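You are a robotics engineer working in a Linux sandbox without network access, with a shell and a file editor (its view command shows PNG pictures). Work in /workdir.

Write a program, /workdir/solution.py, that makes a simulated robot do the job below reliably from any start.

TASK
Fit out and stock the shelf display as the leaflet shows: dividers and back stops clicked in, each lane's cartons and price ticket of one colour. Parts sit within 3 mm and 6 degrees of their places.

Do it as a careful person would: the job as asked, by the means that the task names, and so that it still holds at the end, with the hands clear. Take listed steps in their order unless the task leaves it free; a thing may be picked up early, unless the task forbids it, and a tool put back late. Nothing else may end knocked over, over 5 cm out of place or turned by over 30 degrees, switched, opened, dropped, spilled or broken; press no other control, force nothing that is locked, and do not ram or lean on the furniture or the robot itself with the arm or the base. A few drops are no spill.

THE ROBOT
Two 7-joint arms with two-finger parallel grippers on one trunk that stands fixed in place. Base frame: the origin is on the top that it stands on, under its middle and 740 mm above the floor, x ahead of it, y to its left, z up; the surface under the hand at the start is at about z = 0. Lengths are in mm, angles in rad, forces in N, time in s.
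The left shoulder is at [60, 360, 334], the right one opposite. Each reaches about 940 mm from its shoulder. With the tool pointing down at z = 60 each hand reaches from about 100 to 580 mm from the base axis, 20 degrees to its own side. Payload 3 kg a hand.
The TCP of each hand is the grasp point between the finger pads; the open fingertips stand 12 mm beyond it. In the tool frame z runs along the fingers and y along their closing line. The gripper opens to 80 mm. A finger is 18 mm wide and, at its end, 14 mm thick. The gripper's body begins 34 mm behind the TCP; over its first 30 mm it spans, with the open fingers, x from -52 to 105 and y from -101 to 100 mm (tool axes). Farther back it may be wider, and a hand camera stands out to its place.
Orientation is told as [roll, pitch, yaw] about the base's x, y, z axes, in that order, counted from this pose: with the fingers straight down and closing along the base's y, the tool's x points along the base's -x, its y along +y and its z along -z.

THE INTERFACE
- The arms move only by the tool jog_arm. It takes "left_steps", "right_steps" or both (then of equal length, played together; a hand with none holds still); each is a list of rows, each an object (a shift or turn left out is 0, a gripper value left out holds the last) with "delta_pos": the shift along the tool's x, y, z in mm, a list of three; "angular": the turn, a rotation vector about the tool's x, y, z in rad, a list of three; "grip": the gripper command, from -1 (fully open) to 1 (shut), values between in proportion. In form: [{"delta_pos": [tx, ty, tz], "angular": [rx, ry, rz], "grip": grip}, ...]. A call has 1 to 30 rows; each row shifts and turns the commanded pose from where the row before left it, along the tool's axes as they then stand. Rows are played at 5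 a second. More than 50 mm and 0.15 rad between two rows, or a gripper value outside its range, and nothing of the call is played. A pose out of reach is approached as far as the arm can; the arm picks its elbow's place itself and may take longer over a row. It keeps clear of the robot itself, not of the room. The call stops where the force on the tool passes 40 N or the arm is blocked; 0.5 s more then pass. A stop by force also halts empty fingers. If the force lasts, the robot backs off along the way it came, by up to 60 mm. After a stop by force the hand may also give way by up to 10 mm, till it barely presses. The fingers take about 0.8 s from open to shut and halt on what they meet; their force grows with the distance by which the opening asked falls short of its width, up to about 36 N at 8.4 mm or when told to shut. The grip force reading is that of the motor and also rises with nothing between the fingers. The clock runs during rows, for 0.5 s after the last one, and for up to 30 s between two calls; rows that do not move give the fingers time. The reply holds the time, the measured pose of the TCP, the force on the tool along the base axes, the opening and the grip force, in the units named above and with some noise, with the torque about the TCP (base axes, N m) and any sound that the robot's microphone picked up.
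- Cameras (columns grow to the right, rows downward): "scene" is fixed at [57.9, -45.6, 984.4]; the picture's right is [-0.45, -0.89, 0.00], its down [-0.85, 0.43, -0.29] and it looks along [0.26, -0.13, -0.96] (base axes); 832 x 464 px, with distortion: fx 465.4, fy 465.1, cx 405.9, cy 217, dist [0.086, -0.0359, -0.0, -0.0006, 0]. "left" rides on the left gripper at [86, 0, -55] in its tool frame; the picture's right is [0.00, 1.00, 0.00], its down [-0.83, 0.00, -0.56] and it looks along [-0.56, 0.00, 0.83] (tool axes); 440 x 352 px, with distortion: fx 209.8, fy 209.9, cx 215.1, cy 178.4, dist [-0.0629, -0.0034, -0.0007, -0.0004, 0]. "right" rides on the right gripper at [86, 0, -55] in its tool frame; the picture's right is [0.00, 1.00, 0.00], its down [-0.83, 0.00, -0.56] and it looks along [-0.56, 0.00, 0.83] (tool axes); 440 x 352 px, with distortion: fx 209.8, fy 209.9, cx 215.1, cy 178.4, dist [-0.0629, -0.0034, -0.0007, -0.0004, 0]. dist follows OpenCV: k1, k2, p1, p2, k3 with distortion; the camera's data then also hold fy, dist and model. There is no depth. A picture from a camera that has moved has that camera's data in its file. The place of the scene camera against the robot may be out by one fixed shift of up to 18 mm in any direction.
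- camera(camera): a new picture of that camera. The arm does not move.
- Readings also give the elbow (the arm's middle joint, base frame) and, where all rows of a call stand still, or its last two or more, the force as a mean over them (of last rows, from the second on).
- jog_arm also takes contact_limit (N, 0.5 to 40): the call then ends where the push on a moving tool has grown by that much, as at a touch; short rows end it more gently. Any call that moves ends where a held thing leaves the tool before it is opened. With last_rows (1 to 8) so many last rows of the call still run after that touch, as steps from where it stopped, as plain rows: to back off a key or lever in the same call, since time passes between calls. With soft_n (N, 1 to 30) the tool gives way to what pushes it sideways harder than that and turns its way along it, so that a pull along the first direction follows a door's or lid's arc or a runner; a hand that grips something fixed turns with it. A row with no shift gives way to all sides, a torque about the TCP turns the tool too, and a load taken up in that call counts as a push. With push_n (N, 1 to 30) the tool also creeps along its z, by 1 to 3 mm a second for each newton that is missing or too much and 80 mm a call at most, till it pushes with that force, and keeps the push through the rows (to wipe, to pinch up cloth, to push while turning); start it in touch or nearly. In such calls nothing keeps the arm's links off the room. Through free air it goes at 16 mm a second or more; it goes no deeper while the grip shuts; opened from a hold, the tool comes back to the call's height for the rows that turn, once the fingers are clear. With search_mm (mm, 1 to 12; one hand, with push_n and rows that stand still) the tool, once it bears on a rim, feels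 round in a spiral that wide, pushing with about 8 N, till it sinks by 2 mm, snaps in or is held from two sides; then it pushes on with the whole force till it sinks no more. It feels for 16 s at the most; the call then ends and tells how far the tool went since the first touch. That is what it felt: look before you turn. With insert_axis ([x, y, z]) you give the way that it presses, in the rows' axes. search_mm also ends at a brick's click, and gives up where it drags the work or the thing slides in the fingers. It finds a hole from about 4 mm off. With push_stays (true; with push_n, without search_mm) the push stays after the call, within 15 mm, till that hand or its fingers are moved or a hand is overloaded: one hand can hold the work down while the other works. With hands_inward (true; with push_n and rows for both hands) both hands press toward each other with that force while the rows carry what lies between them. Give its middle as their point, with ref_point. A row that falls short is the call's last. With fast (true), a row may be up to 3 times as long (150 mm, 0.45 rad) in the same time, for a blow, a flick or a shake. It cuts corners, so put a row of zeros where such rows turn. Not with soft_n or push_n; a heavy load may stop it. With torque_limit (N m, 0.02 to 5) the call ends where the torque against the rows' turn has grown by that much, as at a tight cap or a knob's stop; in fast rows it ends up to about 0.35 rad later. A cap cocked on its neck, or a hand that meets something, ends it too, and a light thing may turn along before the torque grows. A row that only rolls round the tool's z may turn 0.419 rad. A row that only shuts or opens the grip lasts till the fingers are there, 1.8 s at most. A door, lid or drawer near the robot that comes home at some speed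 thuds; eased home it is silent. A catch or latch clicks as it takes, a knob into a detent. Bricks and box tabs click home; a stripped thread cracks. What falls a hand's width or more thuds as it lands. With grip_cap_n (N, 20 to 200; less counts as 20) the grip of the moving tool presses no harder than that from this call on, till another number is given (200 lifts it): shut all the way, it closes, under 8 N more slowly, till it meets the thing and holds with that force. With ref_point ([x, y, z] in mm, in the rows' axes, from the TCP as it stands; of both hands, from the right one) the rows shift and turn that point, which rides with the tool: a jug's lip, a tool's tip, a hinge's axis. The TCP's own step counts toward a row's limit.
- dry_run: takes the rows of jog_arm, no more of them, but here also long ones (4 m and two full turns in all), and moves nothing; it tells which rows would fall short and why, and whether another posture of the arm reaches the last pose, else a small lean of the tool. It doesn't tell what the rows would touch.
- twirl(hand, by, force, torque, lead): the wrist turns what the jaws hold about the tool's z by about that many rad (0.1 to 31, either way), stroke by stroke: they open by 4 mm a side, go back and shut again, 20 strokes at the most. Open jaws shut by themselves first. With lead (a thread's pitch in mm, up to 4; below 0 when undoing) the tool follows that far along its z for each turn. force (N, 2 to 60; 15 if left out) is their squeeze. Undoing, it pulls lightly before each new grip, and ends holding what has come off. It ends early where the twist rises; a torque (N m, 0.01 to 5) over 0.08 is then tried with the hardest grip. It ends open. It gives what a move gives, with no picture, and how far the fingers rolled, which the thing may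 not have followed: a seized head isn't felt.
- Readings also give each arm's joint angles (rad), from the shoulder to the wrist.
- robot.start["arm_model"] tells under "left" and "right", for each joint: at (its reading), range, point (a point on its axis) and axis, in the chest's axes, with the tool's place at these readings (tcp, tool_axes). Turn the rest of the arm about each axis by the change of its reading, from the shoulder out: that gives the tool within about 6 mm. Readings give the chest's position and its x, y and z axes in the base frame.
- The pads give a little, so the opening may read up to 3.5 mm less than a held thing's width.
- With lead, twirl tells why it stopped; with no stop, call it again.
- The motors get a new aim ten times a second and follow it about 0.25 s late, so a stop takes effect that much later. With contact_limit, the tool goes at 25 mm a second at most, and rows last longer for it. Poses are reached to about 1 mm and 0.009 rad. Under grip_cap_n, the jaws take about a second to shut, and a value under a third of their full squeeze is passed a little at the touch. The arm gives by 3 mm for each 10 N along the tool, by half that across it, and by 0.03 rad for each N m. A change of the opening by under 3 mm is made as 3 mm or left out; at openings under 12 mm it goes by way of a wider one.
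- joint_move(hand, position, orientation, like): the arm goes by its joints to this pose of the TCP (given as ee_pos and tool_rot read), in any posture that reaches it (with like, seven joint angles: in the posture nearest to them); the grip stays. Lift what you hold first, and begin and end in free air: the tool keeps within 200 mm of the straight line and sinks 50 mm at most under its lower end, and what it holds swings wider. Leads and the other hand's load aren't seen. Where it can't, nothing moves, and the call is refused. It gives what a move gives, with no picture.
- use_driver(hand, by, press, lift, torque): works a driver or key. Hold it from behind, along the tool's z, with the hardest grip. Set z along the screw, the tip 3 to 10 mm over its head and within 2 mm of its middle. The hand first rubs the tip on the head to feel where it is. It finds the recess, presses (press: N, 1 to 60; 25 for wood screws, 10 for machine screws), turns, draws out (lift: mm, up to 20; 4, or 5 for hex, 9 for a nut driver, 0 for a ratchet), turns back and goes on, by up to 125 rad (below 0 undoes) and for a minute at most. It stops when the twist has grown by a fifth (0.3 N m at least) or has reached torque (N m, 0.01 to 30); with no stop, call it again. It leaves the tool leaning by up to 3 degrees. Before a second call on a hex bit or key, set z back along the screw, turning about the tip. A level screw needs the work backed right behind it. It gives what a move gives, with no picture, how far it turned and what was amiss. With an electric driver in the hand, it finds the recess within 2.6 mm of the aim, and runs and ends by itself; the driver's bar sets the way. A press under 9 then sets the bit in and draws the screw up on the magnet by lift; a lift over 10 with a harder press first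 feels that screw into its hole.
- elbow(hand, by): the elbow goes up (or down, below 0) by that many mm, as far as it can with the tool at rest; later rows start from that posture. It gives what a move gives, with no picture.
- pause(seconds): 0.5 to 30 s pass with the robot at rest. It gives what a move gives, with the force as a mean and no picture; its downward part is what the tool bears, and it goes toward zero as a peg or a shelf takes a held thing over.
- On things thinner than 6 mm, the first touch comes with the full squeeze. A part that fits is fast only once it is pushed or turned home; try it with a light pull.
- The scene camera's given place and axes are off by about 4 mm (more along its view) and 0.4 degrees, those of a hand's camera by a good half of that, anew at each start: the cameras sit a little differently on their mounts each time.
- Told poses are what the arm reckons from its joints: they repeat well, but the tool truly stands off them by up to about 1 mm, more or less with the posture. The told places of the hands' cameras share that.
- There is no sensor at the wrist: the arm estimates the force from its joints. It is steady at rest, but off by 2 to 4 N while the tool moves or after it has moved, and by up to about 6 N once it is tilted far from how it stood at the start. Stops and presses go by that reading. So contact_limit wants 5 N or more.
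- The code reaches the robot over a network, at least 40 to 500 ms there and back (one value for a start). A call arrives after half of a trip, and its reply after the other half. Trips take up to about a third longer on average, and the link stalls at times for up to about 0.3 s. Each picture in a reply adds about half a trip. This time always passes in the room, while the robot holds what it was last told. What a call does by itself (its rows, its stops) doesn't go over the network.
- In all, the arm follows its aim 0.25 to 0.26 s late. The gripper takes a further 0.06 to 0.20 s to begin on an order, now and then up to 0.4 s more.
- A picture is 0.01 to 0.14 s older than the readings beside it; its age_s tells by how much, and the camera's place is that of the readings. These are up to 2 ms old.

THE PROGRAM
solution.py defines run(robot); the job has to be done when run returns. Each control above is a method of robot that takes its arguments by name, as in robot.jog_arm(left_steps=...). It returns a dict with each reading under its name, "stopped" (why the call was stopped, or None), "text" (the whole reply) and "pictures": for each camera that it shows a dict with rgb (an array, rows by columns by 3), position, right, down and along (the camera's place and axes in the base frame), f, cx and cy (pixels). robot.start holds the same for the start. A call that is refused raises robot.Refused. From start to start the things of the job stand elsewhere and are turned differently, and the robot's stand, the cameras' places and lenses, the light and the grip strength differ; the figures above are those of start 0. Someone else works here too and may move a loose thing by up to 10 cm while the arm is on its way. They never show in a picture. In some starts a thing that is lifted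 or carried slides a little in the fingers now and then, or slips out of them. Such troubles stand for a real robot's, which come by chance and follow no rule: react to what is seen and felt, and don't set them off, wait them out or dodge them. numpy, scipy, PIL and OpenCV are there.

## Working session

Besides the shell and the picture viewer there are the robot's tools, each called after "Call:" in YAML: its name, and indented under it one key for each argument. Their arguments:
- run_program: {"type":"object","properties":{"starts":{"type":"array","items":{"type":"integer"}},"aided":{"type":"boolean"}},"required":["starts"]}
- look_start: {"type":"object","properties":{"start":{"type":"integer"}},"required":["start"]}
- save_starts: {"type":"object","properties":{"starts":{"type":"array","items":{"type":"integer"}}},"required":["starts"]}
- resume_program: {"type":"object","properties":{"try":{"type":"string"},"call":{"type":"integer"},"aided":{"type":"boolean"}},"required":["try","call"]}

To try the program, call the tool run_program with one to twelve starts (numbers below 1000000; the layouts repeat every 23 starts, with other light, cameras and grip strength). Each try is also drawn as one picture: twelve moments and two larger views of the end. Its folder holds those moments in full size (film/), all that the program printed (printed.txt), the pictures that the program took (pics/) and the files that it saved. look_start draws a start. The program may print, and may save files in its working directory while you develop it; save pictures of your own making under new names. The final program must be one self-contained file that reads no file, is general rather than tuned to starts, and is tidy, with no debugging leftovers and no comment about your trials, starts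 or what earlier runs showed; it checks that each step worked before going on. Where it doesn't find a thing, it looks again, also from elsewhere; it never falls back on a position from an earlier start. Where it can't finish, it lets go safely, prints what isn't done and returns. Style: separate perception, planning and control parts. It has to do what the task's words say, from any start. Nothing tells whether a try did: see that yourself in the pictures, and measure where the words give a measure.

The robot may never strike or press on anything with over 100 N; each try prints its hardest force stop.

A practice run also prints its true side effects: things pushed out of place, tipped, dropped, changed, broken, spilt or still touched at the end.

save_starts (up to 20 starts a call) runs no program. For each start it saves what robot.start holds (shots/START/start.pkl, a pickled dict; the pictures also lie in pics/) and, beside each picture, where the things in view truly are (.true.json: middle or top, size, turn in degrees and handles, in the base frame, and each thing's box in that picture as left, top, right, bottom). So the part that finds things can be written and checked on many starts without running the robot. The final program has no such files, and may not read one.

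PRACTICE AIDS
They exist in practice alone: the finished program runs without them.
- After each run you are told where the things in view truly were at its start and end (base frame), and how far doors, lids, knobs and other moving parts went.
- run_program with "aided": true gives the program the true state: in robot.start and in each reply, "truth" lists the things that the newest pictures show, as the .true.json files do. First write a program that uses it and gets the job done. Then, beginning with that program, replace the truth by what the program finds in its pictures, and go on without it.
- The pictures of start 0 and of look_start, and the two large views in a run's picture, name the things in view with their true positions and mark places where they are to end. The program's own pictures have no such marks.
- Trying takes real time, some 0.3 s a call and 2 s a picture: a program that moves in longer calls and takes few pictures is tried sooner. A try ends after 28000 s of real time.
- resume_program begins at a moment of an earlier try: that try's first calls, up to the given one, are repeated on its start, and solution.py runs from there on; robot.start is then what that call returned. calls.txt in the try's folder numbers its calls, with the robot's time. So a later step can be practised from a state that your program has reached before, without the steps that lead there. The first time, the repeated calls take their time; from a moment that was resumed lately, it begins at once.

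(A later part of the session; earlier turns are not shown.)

View /tmp/v.png

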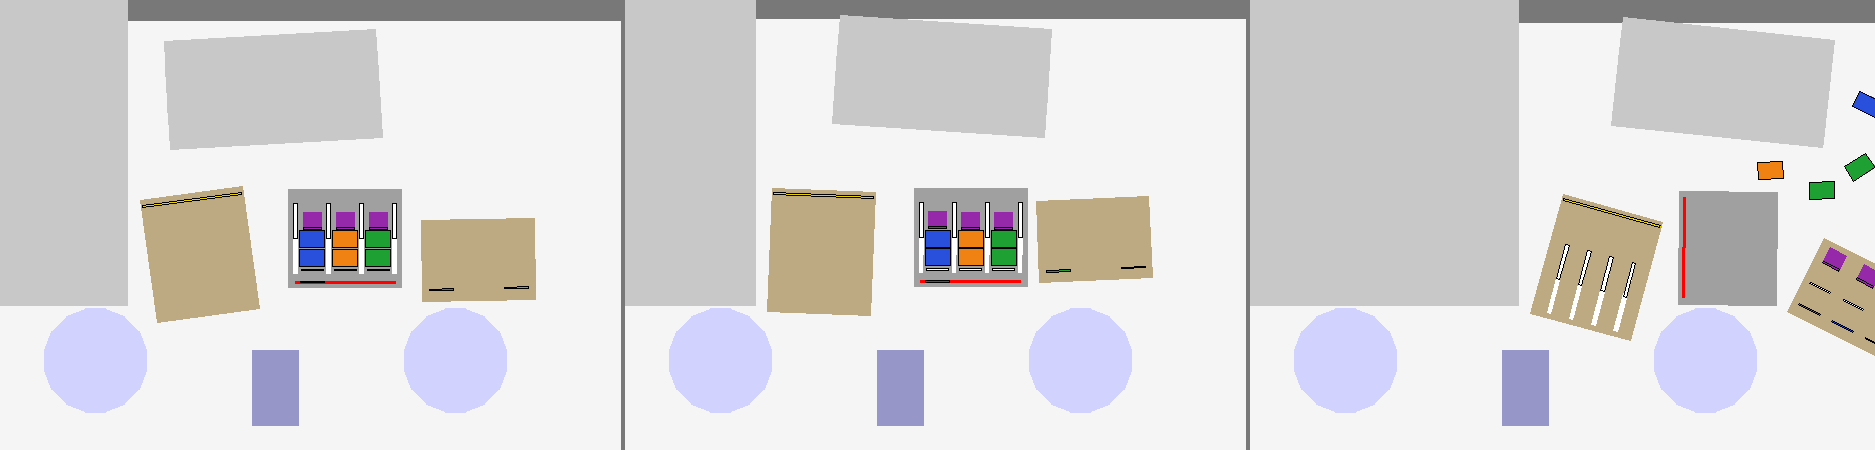

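```bash
cd /workdir; cat > /tmp/e.py <<'E'
exec(open('/workdir/dev/sub.py').read())
s=open('/workdir/src/g_tasks.py').read()
a=s.index('def crampedness'); b=s.index('def dragged'); c=s.index('def board_drag')
s=s[:a]+'''def crampedness(place, board, where):
    """By how many mm the work on a board at this pose would lack room, beside an arm's foot or the stocked base."""
    def near_foot(spot, needed):
        return max(needed - min(np.linalg.norm(spot[:2, 3] - SHOULDER[hand][:2]) for hand in HANDS), 0)

    def hemmed_in(spot):
        around = FOOT_ROOM + BASE_STOCK.at(place.base)
        return 2 * max(8 - max(PALM.at(spot @ tool).gap(around) for tool in TICKET_TOOLS), 0)

    if board is BASE:
        return np.linalg.norm([near_foot(where @ seat.pose, 230 if seat.pose[1, 3] < -30 else 205)
                               for seat in place.open_seats(SEATS)])
    spots = [where @ inverse(place.boards[board]) @ part.pose for part in place.fixtures(board) if part.kind is TICKET]
    return np.linalg.norm([near_foot(spot, 180) + hemmed_in(spot) for spot in spots])


'''+s[b:c]+'''def drag_options(place, board, limit):
    """Ways to slide a board that leave it less cramped, the best first: a grip, the poses, and the parts in the way."""
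    start, riders = place.boards[board], place.riders(board)
    loose = [part for part in place.parts if part.kind in (CARTON, STOP) and not place.board_under(part.middle())]
    around = place.room()[1:] + place.things([board] + riders + loose)
    room = min(board.plate.at(start).gap(around), 6.0) - 0.5
    grips = [Station(place, Part(kind, kind.colours[0], start @ spot), start @ spot) for kind, spot in board.handles]
    options = []
    for grip in (grip for grip in grips if best_access(grip, True, 5.0)):
        for heading, length in itertools.product(np.arange(24) * np.pi / 12, range(20, int(board.leeway) + 20, 7)):
            poses = dragged(board, start, grip.on_board[:3, 3], length * rot_z(heading) @ X)
            distance, angle = apart(place.homes[board], poses[-1])
            if distance > board.leeway or angle > WIDEST_TURN:
                continue
            cost = crampedness(place, board, poses[-1]) + 0.1 * length + 20 * angle + 0.5 * max(distance - SHORT_DRAG, 0)
            swept = Boxes.joined(board.plate.at(where) for where in poses[2::2])
            if cost < limit and swept.gap(around) > room:
                blockers = [part for part in loose if swept.gap(part.boxes()) < 8]
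                options.append((cost + WORTH_A_DRAG * len(blockers), grip, poses, blockers))
    return [option[1:] for option in sorted(options, key=lambda option: option[0]) if option[0] < limit]


def next_drag(place):
    """A carry that slides a cramped board into the open, or that first clears its way; None if none is called for."""
    for board, where in place.boards.items():
        limit = crampedness(place, board, where) - WORTH_A_DRAG
        for grip, poses, blockers in drag_options(place, board, limit)[:40] if board.handles and limit > 0 else ():
            after = place.without(blockers).after_move(board, poses[-1])
            carry = best_carry(place, grip, [Station(after, grip.part, poses[-1] @ grip.on_board)], 9.0)
            if carry and not blockers:
                return replace(carry, slide=poses)
            if carry and (carry := carry_away(place, blockers[0], apply(poses[-1], board.plate.corners()[0]))):
                return carry
    return None
'''
open('/workdir/src/g_tasks.py','w').write(s)
sub('g_tasks.py','''            spots = bench_stations(place, other, other.kind.rest_of(other.pose), 4, points)
            carry = best_carry(place, Station(place, other, other.pose), spots)
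            if carry:
                return carry
''','''            if carry := carry_away(place, other, points):
                return carry
''','''def clearing_carry(''','''def carry_away(place, part, points):
    """A carry that puts a part down on the bench, well away from these points."""
    spots = bench_stations(place, part, part.kind.rest_of(part.pose), 4, points)
    return best_carry(place, Station(place, part, part.pose), spots)


def clearing_carry(''','''as a share of half its diagonal
''','''as a share of half its diagonal
TICKET_TOOLS = [grasp.tool for grasp in pinches(TICKET, X, 48, [(0, 0, 22)], [0])]
''')
sub('d_models.py','BASE = Board(','BASE_STOCK = Boxes.spanning((-91, 91, -57, 15, 0, PLATE + 80))\nBASE = Board(')
sub('g_routes.py','''    """A part's way from one station to another: in one grasp, or from hand to hand."""''','''    """A part's way from one station to another: in one grasp, from hand to hand, or as the handle of a sliding board."""''','''    handover: Handover = None
''','''    handover: Handover = None
    slide: list = None
''')
sub('k_handler.py','''    def drag(self, carry, poses):
        """Slides a board through the poses."""''','''    def drag(self, carry):
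        """Slides a board over the bench."""''','''        hand, board, start = carry.take.hand, carry.source.board, poses[0]
''','''        hand, board = carry.take.hand, carry.source.board
''','inverse(start) @ self.rig.aim[hand]','inverse(carry.slide[0]) @ self.rig.aim[hand]','for where in poses[1:]]','for where in carry.slide[1:]]')
sub('l_job.py','''(drag := next_drag(place)):
                self.drags += 1
                done = self.attempt(self.handler.drag, *drag)
''','''(carry := next_drag(place)):
                self.drags += 1
                done = self.attempt(self.handler.drag if carry.slide else self.handler.carry, carry)
''')
sub('dev/why.py',"while d:=next_drag(W): W.move(d[0].source.board,d[1][-1])","""while d:=next_drag(W):
            if d.slide: W.move(d.source.board,d.slide[-1])
            else: d.source.part.pose=d.target.where""")
sub('dev/feas.py',"            b=d[0].source.board;","            if not d.slide: out.append('[clear '+desc(d)+']'); do(d); continue\n            d=(d,d.slide); b=d[0].source.board;")
E
python3 /tmp/e.py; grep -n "def gap" -A22 src/a_geometry.py; export OMP_NUM_THREADS=1; (python3 dev/feas.py 0 7 18 22 17 20 6 > /tmp/f0 2>&1 &  python3 dev/feas.py 1 7 18 22 17 20 6 > /tmp/f1 2>&1; wait); cat /tmp/f0 /tmp/f1
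```

```text
185:    def gap(self, other):
186-        """Least gap between two sets along their separating axes; below 0 where they overlap."""
187-        if not len(self) or not len(other):
188-            return np.inf
189-        reach = other.distance(self.middle) - np.linalg.norm(self.half, axis=1)[:, None]
190-        i, j = np.nonzero(reach < 30.0)
191-        if not len(i):
192-            return reach.min()
193-        a, b = self.axes[i].transpose(0, 2, 1), other.axes[j].transpose(0, 2, 1)
194-        axes = np.concatenate([a, b, np.cross(a[:, :, None], b[:, None]).reshape(-1, 9, 3)], 1)
195-        length = np.linalg.norm(axes, axis=-1)
196-        axes = axes / np.maximum(length, 1e-6)[..., None]
197-        gaps = np.abs(axes @ (self.middle[i] - other.middle[j])[..., None])[..., 0]
198-        gaps -= (np.abs(axes @ self.axes[i]) * self.half[i][:, None]).sum(-1)
199-        gaps -= (np.abs(axes @ other.axes[j]) * other.half[j][:, None]).sum(-1)
200-        return min(np.where(length > 1e-3, gaps, -np.inf).max(1).min(), 30.0)
201-
202-    def blocks(self, eye, points, slack=0.5):
203-        """Which of the points are hidden from the eye by a box."""
204-        if not len(self) or not len(points):
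205-            return np.zeros(len(points), bool)
206-        start = np.einsum("ki,kij->kj", eye - self.middle, self.axes)
207-        ray = np.einsum("ni,kij->nkj", points - eye, self.axes)
7 34s N21 [b4r<30/<30] b1rl<15/ [c2r/] b3lr/ f6l<8/<8 f5r<30/<30 t7l<22/<22 t8r<58/*<58 FAIL ticket[np.float64(66.0)]
22 11s N22 [b4l/] [clear c2r/] DRAG2 tray 195>135 [ 38. -13.] 17 [t4l_<15/<15] t10l<30/*<30
20 46s N20 [clear c3r/] DRAG0 base 148>1 [ 67. -36.] 2 d6r<15/F*<15 FAIL divider[np.float64(-99.0)] [c1r/] t9rF*<14/F*<14 t6r<14/<14
18 15s N21 DRAG2 tray 133>78 [ 13. -35.] 5 f6r<30/<30 DRAG4 tray 78>54 [13.  2.] 6 c6r<8/<8 [t3l/]
17 40s N20 DRAG0 base 137>1 [74. 18.] 1 c5r<15/<15
6 26s N21 DRAG2 tray 29>0 [ 15. -36.] 4 [c9r*<60/<60] t6r<40/<40 t6l<8/<8 t7r<58/*<58
```

```bash
cd /workdir; grep -n "^PALM\|^FOOT_ROOM\|^FINGER\|^TRUNK" -A3 src/b_robot.py; cat > /tmp/a.py <<'E'
exec(open('/workdir/dev/load.py').read()); exec(open('/workdir/dev/why.py').read()); exec(open('/workdir/dev/plan.py').read())
ims=[]
for k in (2,3,4,5):
    W=built(7,k); T=W.boards[TRAY]
    acc=[best_access(Station(W,Part(kd,'dark',T@s),T@s),True,9) for kd,s in TRAY.handles]
    o=drag_options(W,TRAY,999)
    print(k,round(crampedness(W,TRAY,T)),[a and round(a.cost+a.grasp.cost,1) for a in acc],len(o),o and (round(crampedness(W,TRAY,o[0][1][-1])),len(o[0][2])))
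    if k==2: ims.append(planview(W))
W=built(20,0); ims.append(planview(W)); W=filled(W,STEPS[0][1:]); whyseat(W,STEPS[0][0],top=4)
save(ims,3)
E
OMP_NUM_THREADS=1 python3 /tmp/a.py
```

```text
17:FINGER_REACH = 12.0
18-
19-# Spheres (x, y, z, radius) that wrap the right arm's links, in the frames of link_frames().
20-LINK_SPHERES = [
--
35:TRUNK = (Boxes.spanning((-70, 80, -45, 45, 0, 110))
36-         + Boxes.spanning((-30, 30, -25, 25, 0, 1200)).at(pose((0, 0, 100), rot_y(-0.22))))
37-
38-# The robot keeps its hands out of a drum round each arm's foot.
39:FOOT_ROOM = Boxes.joined(Boxes.spanning((-103, 103, -20, 20, 0, 150)).at(flat_pose(*SHOULDER[hand][:2], k * np.pi / 8))
40-                         for hand in HANDS for k in range(8))
41-
42:PALM = Boxes.spanning((-23, 23, -103, 103, -50, -34), (-31, 31, -103, 103, -112, -50), (-53, -30, -19, 19, -81, -43),
43-                      (74, 108, -14, 14, -81, -48), (28, 80, -8, 8, -100, -68), (-48, 48, -92, 92, -160, -112))
44-
45-
--
47:FINGER = ((9, 0, 14.5, (9, 12)), (9, 0, 15.8, (4.5, 9)), (9, 0, 17.5, (-3, 4.5)), (9.5, 6, 19.3, (-9, -3)),
48-          (10, 10, 24, (-16, -9)), (11, 4, 28, (-34, -16)))
49-
50-
2 100 [None, None, np.float64(5.6), None, None, None] 0 []
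3 100 [None, None, np.float64(5.5), None, None, None] 0 []
4 100 [None, None, np.float64(5.5), None, None, None] 0 []
5 100 [None, None, np.float64(5.5), None, None, None] 0 []
[ 449.9 -445.5    7.   177.2    0. ] {'l:noik-': 34, 'r:hand-': 36, 'l:hand-': 2}
  -7 r w7 tip[ 0. 28. 33.] z[ 0.  0. -1.] x[-0. -1.] palm room/things/foot [ -5.  20. 188.] fing 23.0 arm 102 (L6 box5 102) q[ 0.9  0.6 -1.   2.6  1.1  0.5 -2.6] False
  -7 r w7 tip[ 0. 28. 33.] z[ 0.  0. -1.] x[0. 1.] palm room/things/foot [ -5.  29. 188.] fing 23.0 arm 102 (L6 box5 102) q[ 0.9  0.6 -1.   2.6  1.2  0.5  0.5] False
  -7 r w7 tip[ 0.  9. 31.] z[ 0.  0. -1.] x[-0. -1.] palm room/things/foot [ -5.  18. 184.] fing 25.0 arm 102 (L6 box5 102) q[ 1.   0.6 -1.   2.6  1.2  0.6 -2.6] False
  -7 r w7 tip[ 0.  9. 31.] z[ 0.  0. -1.] x[0. 1.] palm room/things/foot [ -5.  27. 184.] fing 25.0 arm 102 (L6 box5 102) q[ 1.   0.6 -1.1  2.6  1.2  0.6  0.5] False
```

View /tmp/v.png

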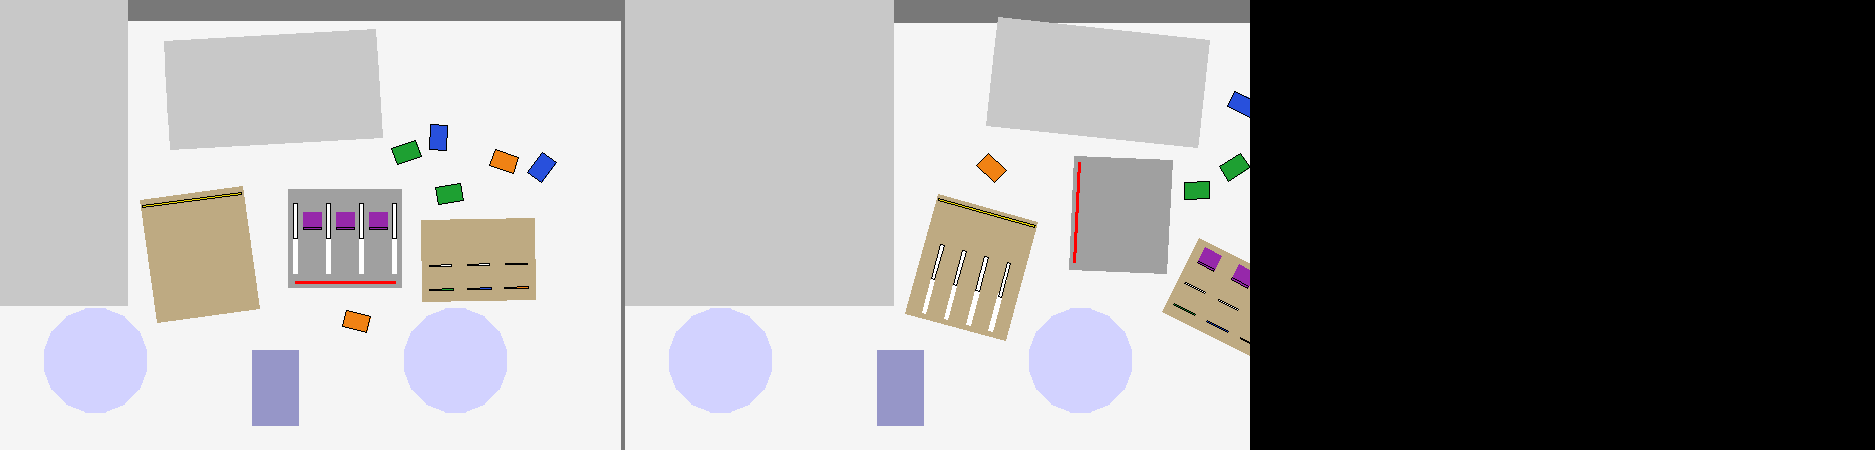

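```bash
cd /workdir; cat > /tmp/e.py <<'E'
exec(open('/workdir/dev/sub.py').read())
s=open('/workdir/src/g_tasks.py').read()
a=s.index('def crampedness'); b=s.index('def dragged')
s=s[:a]+'''def crampedness(place, board, where):
    """By how many mm the work on a board at this pose would lack room: at an arm's foot, or for the hand's palm."""
    def near_foot(spot, needed):
        return max(needed - min(np.linalg.norm(spot[:2, 3] - SHOULDER[hand][:2]) for hand in HANDS), 0)

    def hemmed_in(room, around):
        return 2 * max(8 - room.gap(around), 0)

    if board is BASE:
        seats = [near_foot(where @ seat.pose, 230 if seat.pose[1, 3] < -30 else 205) for seat in place.open_seats(SEATS)]
        return np.linalg.norm(seats) + hemmed_in(ROOM_ROUND_BASE.at(where), LEAFLET_BOXES.at(place.leaflet))
    spots = [where @ inverse(place.boards[board]) @ part.pose for part in place.fixtures(board) if part.kind is TICKET]
    return np.linalg.norm([near_foot(spot, 180) + hemmed_in(ROOM_ROUND_TICKET.at(spot), STOCK.at(place.base))
                           for spot in spots])


'''+s[b:]
open('/workdir/src/g_tasks.py','w').write(s)
sub('g_tasks.py','''TICKET_TOOLS = [grasp.tool for grasp in pinches(TICKET, X, 48, [(0, 0, 22)], [0])]
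''','''# The room that the palm needs round the base and round a ticket, and that which the base's cartons take from it.
ROOM_ROUND_BASE = Boxes.spanning((-202, 202, -25, 45, 84, 150), (-170, 170, -120, 120, 84, 150))
ROOM_ROUND_TICKET = Boxes.spanning((-103, 103, -25, 25, 0, 150))
STOCK = Boxes.spanning((-91, 91, -57, 15, 0, 150))
''','best_access(grip, True, 5.0)','best_access(grip, True, 7.0)','grip.on_board)], 9.0)','grip.on_board)], 12.0)')
sub('d_models.py','BASE_STOCK = Boxes.spanning((-91, 91, -57, 15, 0, PLATE + 80))\n','','wall_pairs("tray\'s clip", (18, 10, CLIP_HEIGHT)','wall_pairs("tray\'s clip", (26, 10, CLIP_HEIGHT)')
sub('g_grasps.py','''          **{kind: pinches(kind, Y, kind.size[1], [(0, 0, max(1.5, kind.size[2] - 14))], [0])
             for kind, _ in BASE.handles + TRAY.handles}}
''','''          **{kind: pinches(kind, Y, kind.size[1], [(0, 0, max(1.5, kind.size[2] - 14))], [0]) for kind, _ in BASE.handles},
          **{kind: clip_grasps(kind) for kind, _ in TRAY.handles}}
''','''GRASPS = {''','''def clip_grasps(kind):
    return pinches(kind, Y, 10, [(0, 0, 1.5)], [0]) + pinches(kind, X, 26, [(0, 0, 1.5)], [0], 0.3)


GRASPS = {''')
E
python3 /tmp/e.py; export OMP_NUM_THREADS=1; (python3 dev/feas.py 0 > /tmp/f0 2>&1 &  python3 dev/feas.py 1 > /tmp/f1 2>&1; wait); sort -n /tmp/f0 /tmp/f1
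```

```text
0 16s N21 [c2r<45/<45] b4rl*_/ f5r<30/<30 f6r<30/<30 DRAG3 tray 29>0 [27.  0.] 0
1 42s N21 b6rlF*_<15/ DRAG2 tray 61>30 [36. 16.] 13 [t4r<40/<40] t7rF*<14/<14
2 29s N21 b2lr/ f5l<15/<15 f6rF*<15/<15 c6rF*<15/<15 [c3l*<30/<30] DRAG5 tray 38>12 [ 21. -36.] 2 t6r<40/<40 t6l<8/<8 t7r<58/*<58
3 18s N21 DRAG0 base 24>0 [-17. -10.] 0 DRAG2 tray 77>45 [ 34. -13.] 14 [f9rF*<8/<8] c9rF*_<15/*<15 t7l<22/<22
4 33s N20 f6r*<30/*<30
5 45s N21 DRAG0 base 31>0 [20. 18.] 1 DRAG0 tray 67>39 [35. -2.] 15 [c3r/*] b5rl<15/
6 25s N21 DRAG2 tray 21>0 [ 29. -29.] 2 [c9r*<60/<60] t5r<30/*<30 t7r<58/*<58
7 37s N22 [b4r<30/<30] b1rl<15/ [c2r/] b3lr/ DRAG2 tray 46>17 [38. 12.] 17 t6l<8/<8 t7r<58/*<58
8 58s N22 DRAG0 base 85>1 [54. 29.] 4 [c2r/] b2rl/ DRAG2 tray 47>7 [ 36. -20.] 2 f6r*<30/<30 c6rF<45/F<45 [c5l<30/<30] t6r<40/*<40 t9rF*<14/F*<14 t9r<14/F*<14
9 59s N21 DRAG0 base 137>5 [67. 17.] 2 b2rl/ f7r<30/*<30 t9rF*<14/F*<14 [t5r_<30/<30] t6r<14/F<14 t9r<8/F*<8
10 24s N20 DRAG0 base 19>0 [ 7. 15.] 4 b6rlF*<15/ DRAG2 tray 18>0 [ 14. -14.] 1 c5r<15/<15
11 23s N21 [d4r/] DRAG2 tray 39>6 [  7. -26.] 2 c6r*/ t6r<40/<40 t6l<8/<8 t7r<58/*<58
12 8s N21 b3lr/ DRAG3 tray 28>0 [26.  7.] 0 [c8r<50/F<50]
13 37s N21 d6r<15/F*<15 b5rl*<15/ DRAG2 tray 38>11 [21. 25.] 2 [t4l<22/<22] t7rF*<14/<14
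14 7s N20 DRAG2 tray 24>4 [ 15. -23.] 1 t5r<40/*<40
15 54s N21 [clear c3r/*] DRAG0 base 136>3 [69.  0.] 0 f6r<30/*<30 [c3r*/*] t8r<22/F*<22 t9rF*<14/F<14 t9r<8/F*<8
16 13s N21 DRAG0 tray 66>40 [30. 16.] 13 b3lr/ [f5l<45/<45] c7l*_<30/<30 DRAG5 tray 40>18 [  9. -32.] 9
17 34s N20 DRAG0 base 137>5 [67. 31.] 5 c6r<15/<15
18 14s N20 DRAG2 tray 69>40 [ 13. -35.] 5 f6r<30/<30 c6r<8/<8 DRAG5 tray 40>17 [13.  1.] 5
19 37s N22 [c1l/] b3lr<15/ f6l<8/<8 DRAG3 tray 30>0 [ 29. -17.] 1 [c8r<50/F<50] t6r<40/<40 t6l*<4/<4 t7r<58/*<58
20 55s N21 [clear c3r/] DRAG0 base 148>22 [ 52. -42.] 6 d9rF*<15/F*<15 [c1r/] t9rF*<14/F*<14 t6r<14/<14
21 34s N21 [d3r<15/<15] f5l<8/<8 f5r<30/<30 DRAG4 tray 29>6 [ 13. -19.] 5 t6r<50/*<50
22 11s N21 [b4l/] [clear c2r/] DRAG3 tray 85>32 [41.  0.] 0 t6l<14/<14
```

```bash
cd /workdir; cat > /tmp/e.py <<'E'
exec(open('/workdir/dev/sub.py').read())
sub('g_tasks.py','''def next_drag(place):''','''def boxes_in_a_ticket(place, board):
    """Whether a ticket on this board will be hard to take once the cartons stand on the base."""
    later = place.without([part for part in place.parts if part.kind is not TICKET])
    later.parts += [Part(CARTON, seat.colour(place.lanes), place.base @ seat.pose, seat) for seat in SEATS if seat.kind is CARTON]
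    return any(part.kind is TICKET and not best_access(Station(later, part, part.pose), True, 5.0)
               for part in place.fixtures(board))


def next_drag(place):''','''        for grip, poses, blockers in drag_options(place, board, limit)[:40] if board.handles and limit > 0 else ():
''','''        if limit < 0 or not (board is BASE or board.handles and boxes_in_a_ticket(place, board)):
            continue
        for grip, poses, blockers in drag_options(place, board, limit)[:40]:
''')
sub('d_models.py','TRAY_CLIPS, BOARD), 43.0)','TRAY_CLIPS, BOARD), 42.0)')
E
python3 /tmp/e.py; export OMP_NUM_THREADS=1; (python3 dev/feas.py 0 > /tmp/f0 2>&1 &  python3 dev/feas.py 1 > /tmp/f1 2>&1; wait); sort -n /tmp/f0 /tmp/f1; cat dev/build.sh; cat dev/hook.py
```

```text
0 20s N21 [c2r<45/<45] b4rl*_/ f5r<30/<30 f6r<30/<30
1 32s N22 b6rlF*_<15/ f5r<30/<30 [f3r<45/<45] [t4r<50/<50] t8rF*<14/<14
2 34s N22 b2lr/ f5l<15/<15 f6rF*<15/<15 c6rF*<15/<15 [c3l*<30/<30] [t7l<4/<4] t6l<8/<8 t8r<58/*<58
3 13s N21 DRAG0 base 24>0 [-17. -10.] 0 f5l<15/<15 c9rF*_<15/*<15 [t4l<30/<30] t6l<30/<30
4 29s N20 f6r*<30/*<30
5 30s N20 DRAG0 base 31>0 [20. 18.] 1 b5rlF<15/ f6r*<30/<30
6 25s N21 [c9r*<60/<60] t6l<4/<4 t7r<58/*<58
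7 34s N22 [b4r<30/<30] b1rl<15/ [c2r/] b3lr/ DRAG2 tray 46>19 [34. 11.] 15 t6l<8/<8 t7r<58/*<58
8 85s N24 DRAG0 base 85>1 [54. 29.] 4 [c2r/] b2rl/ f6r<30/*<30 [f5r*<45/<45] c6rF<45/F<45 [c5l<30/<30] t7r*<40/*<40 [t5r<58/<58] t8r<14/F*<14 t10rF*<8/F*<8
9 58s N21 DRAG0 base 137>5 [67. 17.] 2 b2rl/ f7r<30/*<30 t9rF*<14/F*<14 [t5r_<30/<30] t6r<14/F<14 t9r<8/F*<8
10 41s N20 DRAG0 base 19>0 [ 7. 15.] 4 b6rlF*<15/ f6rF*<15/<15 c5r<15/<15 t5r<40/*<40
11 21s N21 [d4r/] DRAG2 tray 39>6 [  7. -26.] 2 c6r*/ t6r<40/<40 t6l<8/<8 t7r<58/*<58
12 9s N22 b3lr/ [c7r*<60/<60] t5l<30/<30 [t4l*<14/<14]
13 59s N21 d6r<15/F*<15 b5rl*<15/ [t4r<40/<40] t7rF*<14/<14
14 7s N20 
15 56s N21 [clear c3r/*] DRAG0 base 136>3 [69.  0.] 0 f6r<30/*<30 [c3r*/*] t8r<22/F*<22 t9rF*<14/F<14 t9r<8/F*<8
16 7s N21 b4lr<15/ f5l<15/*<15 [c3r<45/<45] f6l<15/<15
17 34s N20 DRAG0 base 137>5 [67. 31.] 5 c6r<15/<15
18 19s N19 f7r<30/<30 c6r<8/<8 FAIL ticket[np.float64(66.0)]
19 52s N23 [c1l/] b3lr<15/ f6l<8/<8 [c8r<50/F<50] t6l<14/<14 [t7l<4/<4] t6l<8/<8 t8r<58/*<58
20 57s N21 [clear c3r/] DRAG0 base 148>22 [ 52. -42.] 6 d9rF*<15/F*<15 [c1r/] t9rF*<14/F*<14 t6r<14/<14
21 35s N21 [d3r<15/<15] f5l<8/<8 f5r<30/<30 t6r<50/*<50
22 9s N21 [b4l/] [clear c2r/] DRAG3 tray 85>32 [41.  0.] 0 t6l<14/<14
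#!/bin/bash
# build.sh [extra.py ...]  -> development build with tracing
cd /workdir; cat src/*.py dev/trace.py "$@" dev/hook.py > solution.py; python3 -m py_compile solution.py && echo built


import pickle as _pk, time as _tm, traceback as _tb
np.set_printoptions(precision=1,suppress=True,linewidth=170)
class _Rec:
    def __init__(s,r):
        s._r=r; s.start=r.start; s.Refused=r.Refused; s.last=r.start; s.shots=[]; s.n=0; s.log=[]; s.truth=r.start.get('truth')
        if not all(h in (r.start.get('pictures') or {}) for h in HANDS):
            s.start=s.last=dict(r.pause(seconds=0.5)); s.start['pictures']={h:r.camera(camera=h)['pictures'][h] for h in HANDS}; s.n=3
        for h in HANDS: s._keep(h,s.start)
    def _keep(s,c,r):
        d=dict(r['pictures'][c]); d['rgb']=cv2.imencode('.png',d['rgb'])[1]; d.update(cam=c,truth=r.get('truth'),call=s.n,tag=TAG[0],read={k:v for k,v in s.last.items() if k not in('pictures','truth')}); s.shots.append(d)
    def __getattr__(s,k):
        f=getattr(s._r,k)
        def g(**a):
            try: r=f(**a)
            except s.Refused as e: print('refused',s.n,k,str(e)[:200],np.round(a.get('like',0),2)); raise
            s.n+=1
            if k=='camera': s._keep(a['camera'],r); s.truth=r.get('truth')
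            elif k!='dry_run': s.last=r; s.log.append((s.n,k,a,{k:v for k,v in r.items() if k not in('pictures','truth')}))
            return r
        return g
TAG=['']
_run=run
def run(robot):
    rec=_Rec(robot); t0=_tm.time(); c0=_tm.process_time()
    try: _run(rec)
    except _Cap: _print('CAPPED')
    except Exception: _print(_tb.format_exc()[-700:])
    finally:
        _pk.dump(rec.shots,open('shots.pkl','wb')); _pk.dump(rec.log,open('log.pkl','wb')); _print('real %.0f cpu %.0f sim %.0f calls %d setbacks %d open %d'%(_tm.time()-t0,_tm.process_time()-c0,rec.last['t'],rec.n,len(_SB),len(_LEFT)))
```

```bash
cd /workdir; cat > /tmp/e.py <<'E'
exec(open('/workdir/dev/sub.py').read())
sub('g_tasks.py','''def next_drag(place):
    """A carry that slides a cramped board into the open, or that first clears its way; None if none is called for."""
    for board, where in place.boards.items():
        limit = crampedness(place, board, where) - WORTH_A_DRAG
        if limit < 0 or not (board is BASE or board.handles and boxes_in_a_ticket(place, board)):
''','''def next_drag(place, is_stuck=False):
    """A carry that slides a cramped board into the open, or that first clears its way; None if none is called for."""
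    for board, where in place.boards.items():
        limit = crampedness(place, board, where) - (WORTH_A_DRAG / 3 if is_stuck else WORTH_A_DRAG)
        if limit < 0 or not (is_stuck or board is BASE or boxes_in_a_ticket(place, board)):
''')
sub('l_job.py','''            elif may_drag and self.drags < MOST_DRAGS and (carry := next_drag(place)):
                self.drags += 1
                done = self.attempt(self.handler.drag if carry.slide else self.handler.carry, carry)
            elif carry := next_carry(place, seats):
                done = self.attempt(self.handler.carry, carry)
                may_drag = not done
            else:
                return
''','''            else:
                early = next_drag(place) if may_drag and self.drags < MOST_DRAGS else None
                carry = early or next_carry(place, seats) or next_drag(place, is_stuck=True)
                if carry is None:
                    return
                done = self.attempt(self.handler.drag if carry.slide else self.handler.carry, carry)
                self.drags += bool(early)
                may_drag = bool(early) or not done
''')
sub('dev/feas.py',"            if not c:\n","""            if not c and (d:=next_drag(W,True)) and d.slide:
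                b=d.source.board; out.append(f"STUCKDRAG {b.name} {(d.slide[-1]-W.boards[b])[:2,3].round()}"); W.move(b,d.slide[-1]); continue
            if not c:
""")
E
python3 /tmp/e.py; export OMP_NUM_THREADS=1; python3 dev/feas.py 0 18; dev/build.sh
```

```text
18 19s N20 f7r<30/<30 c6r<8/<8 STUCKDRAG tray [-11.  10.] t7l_<4/<4
built
```

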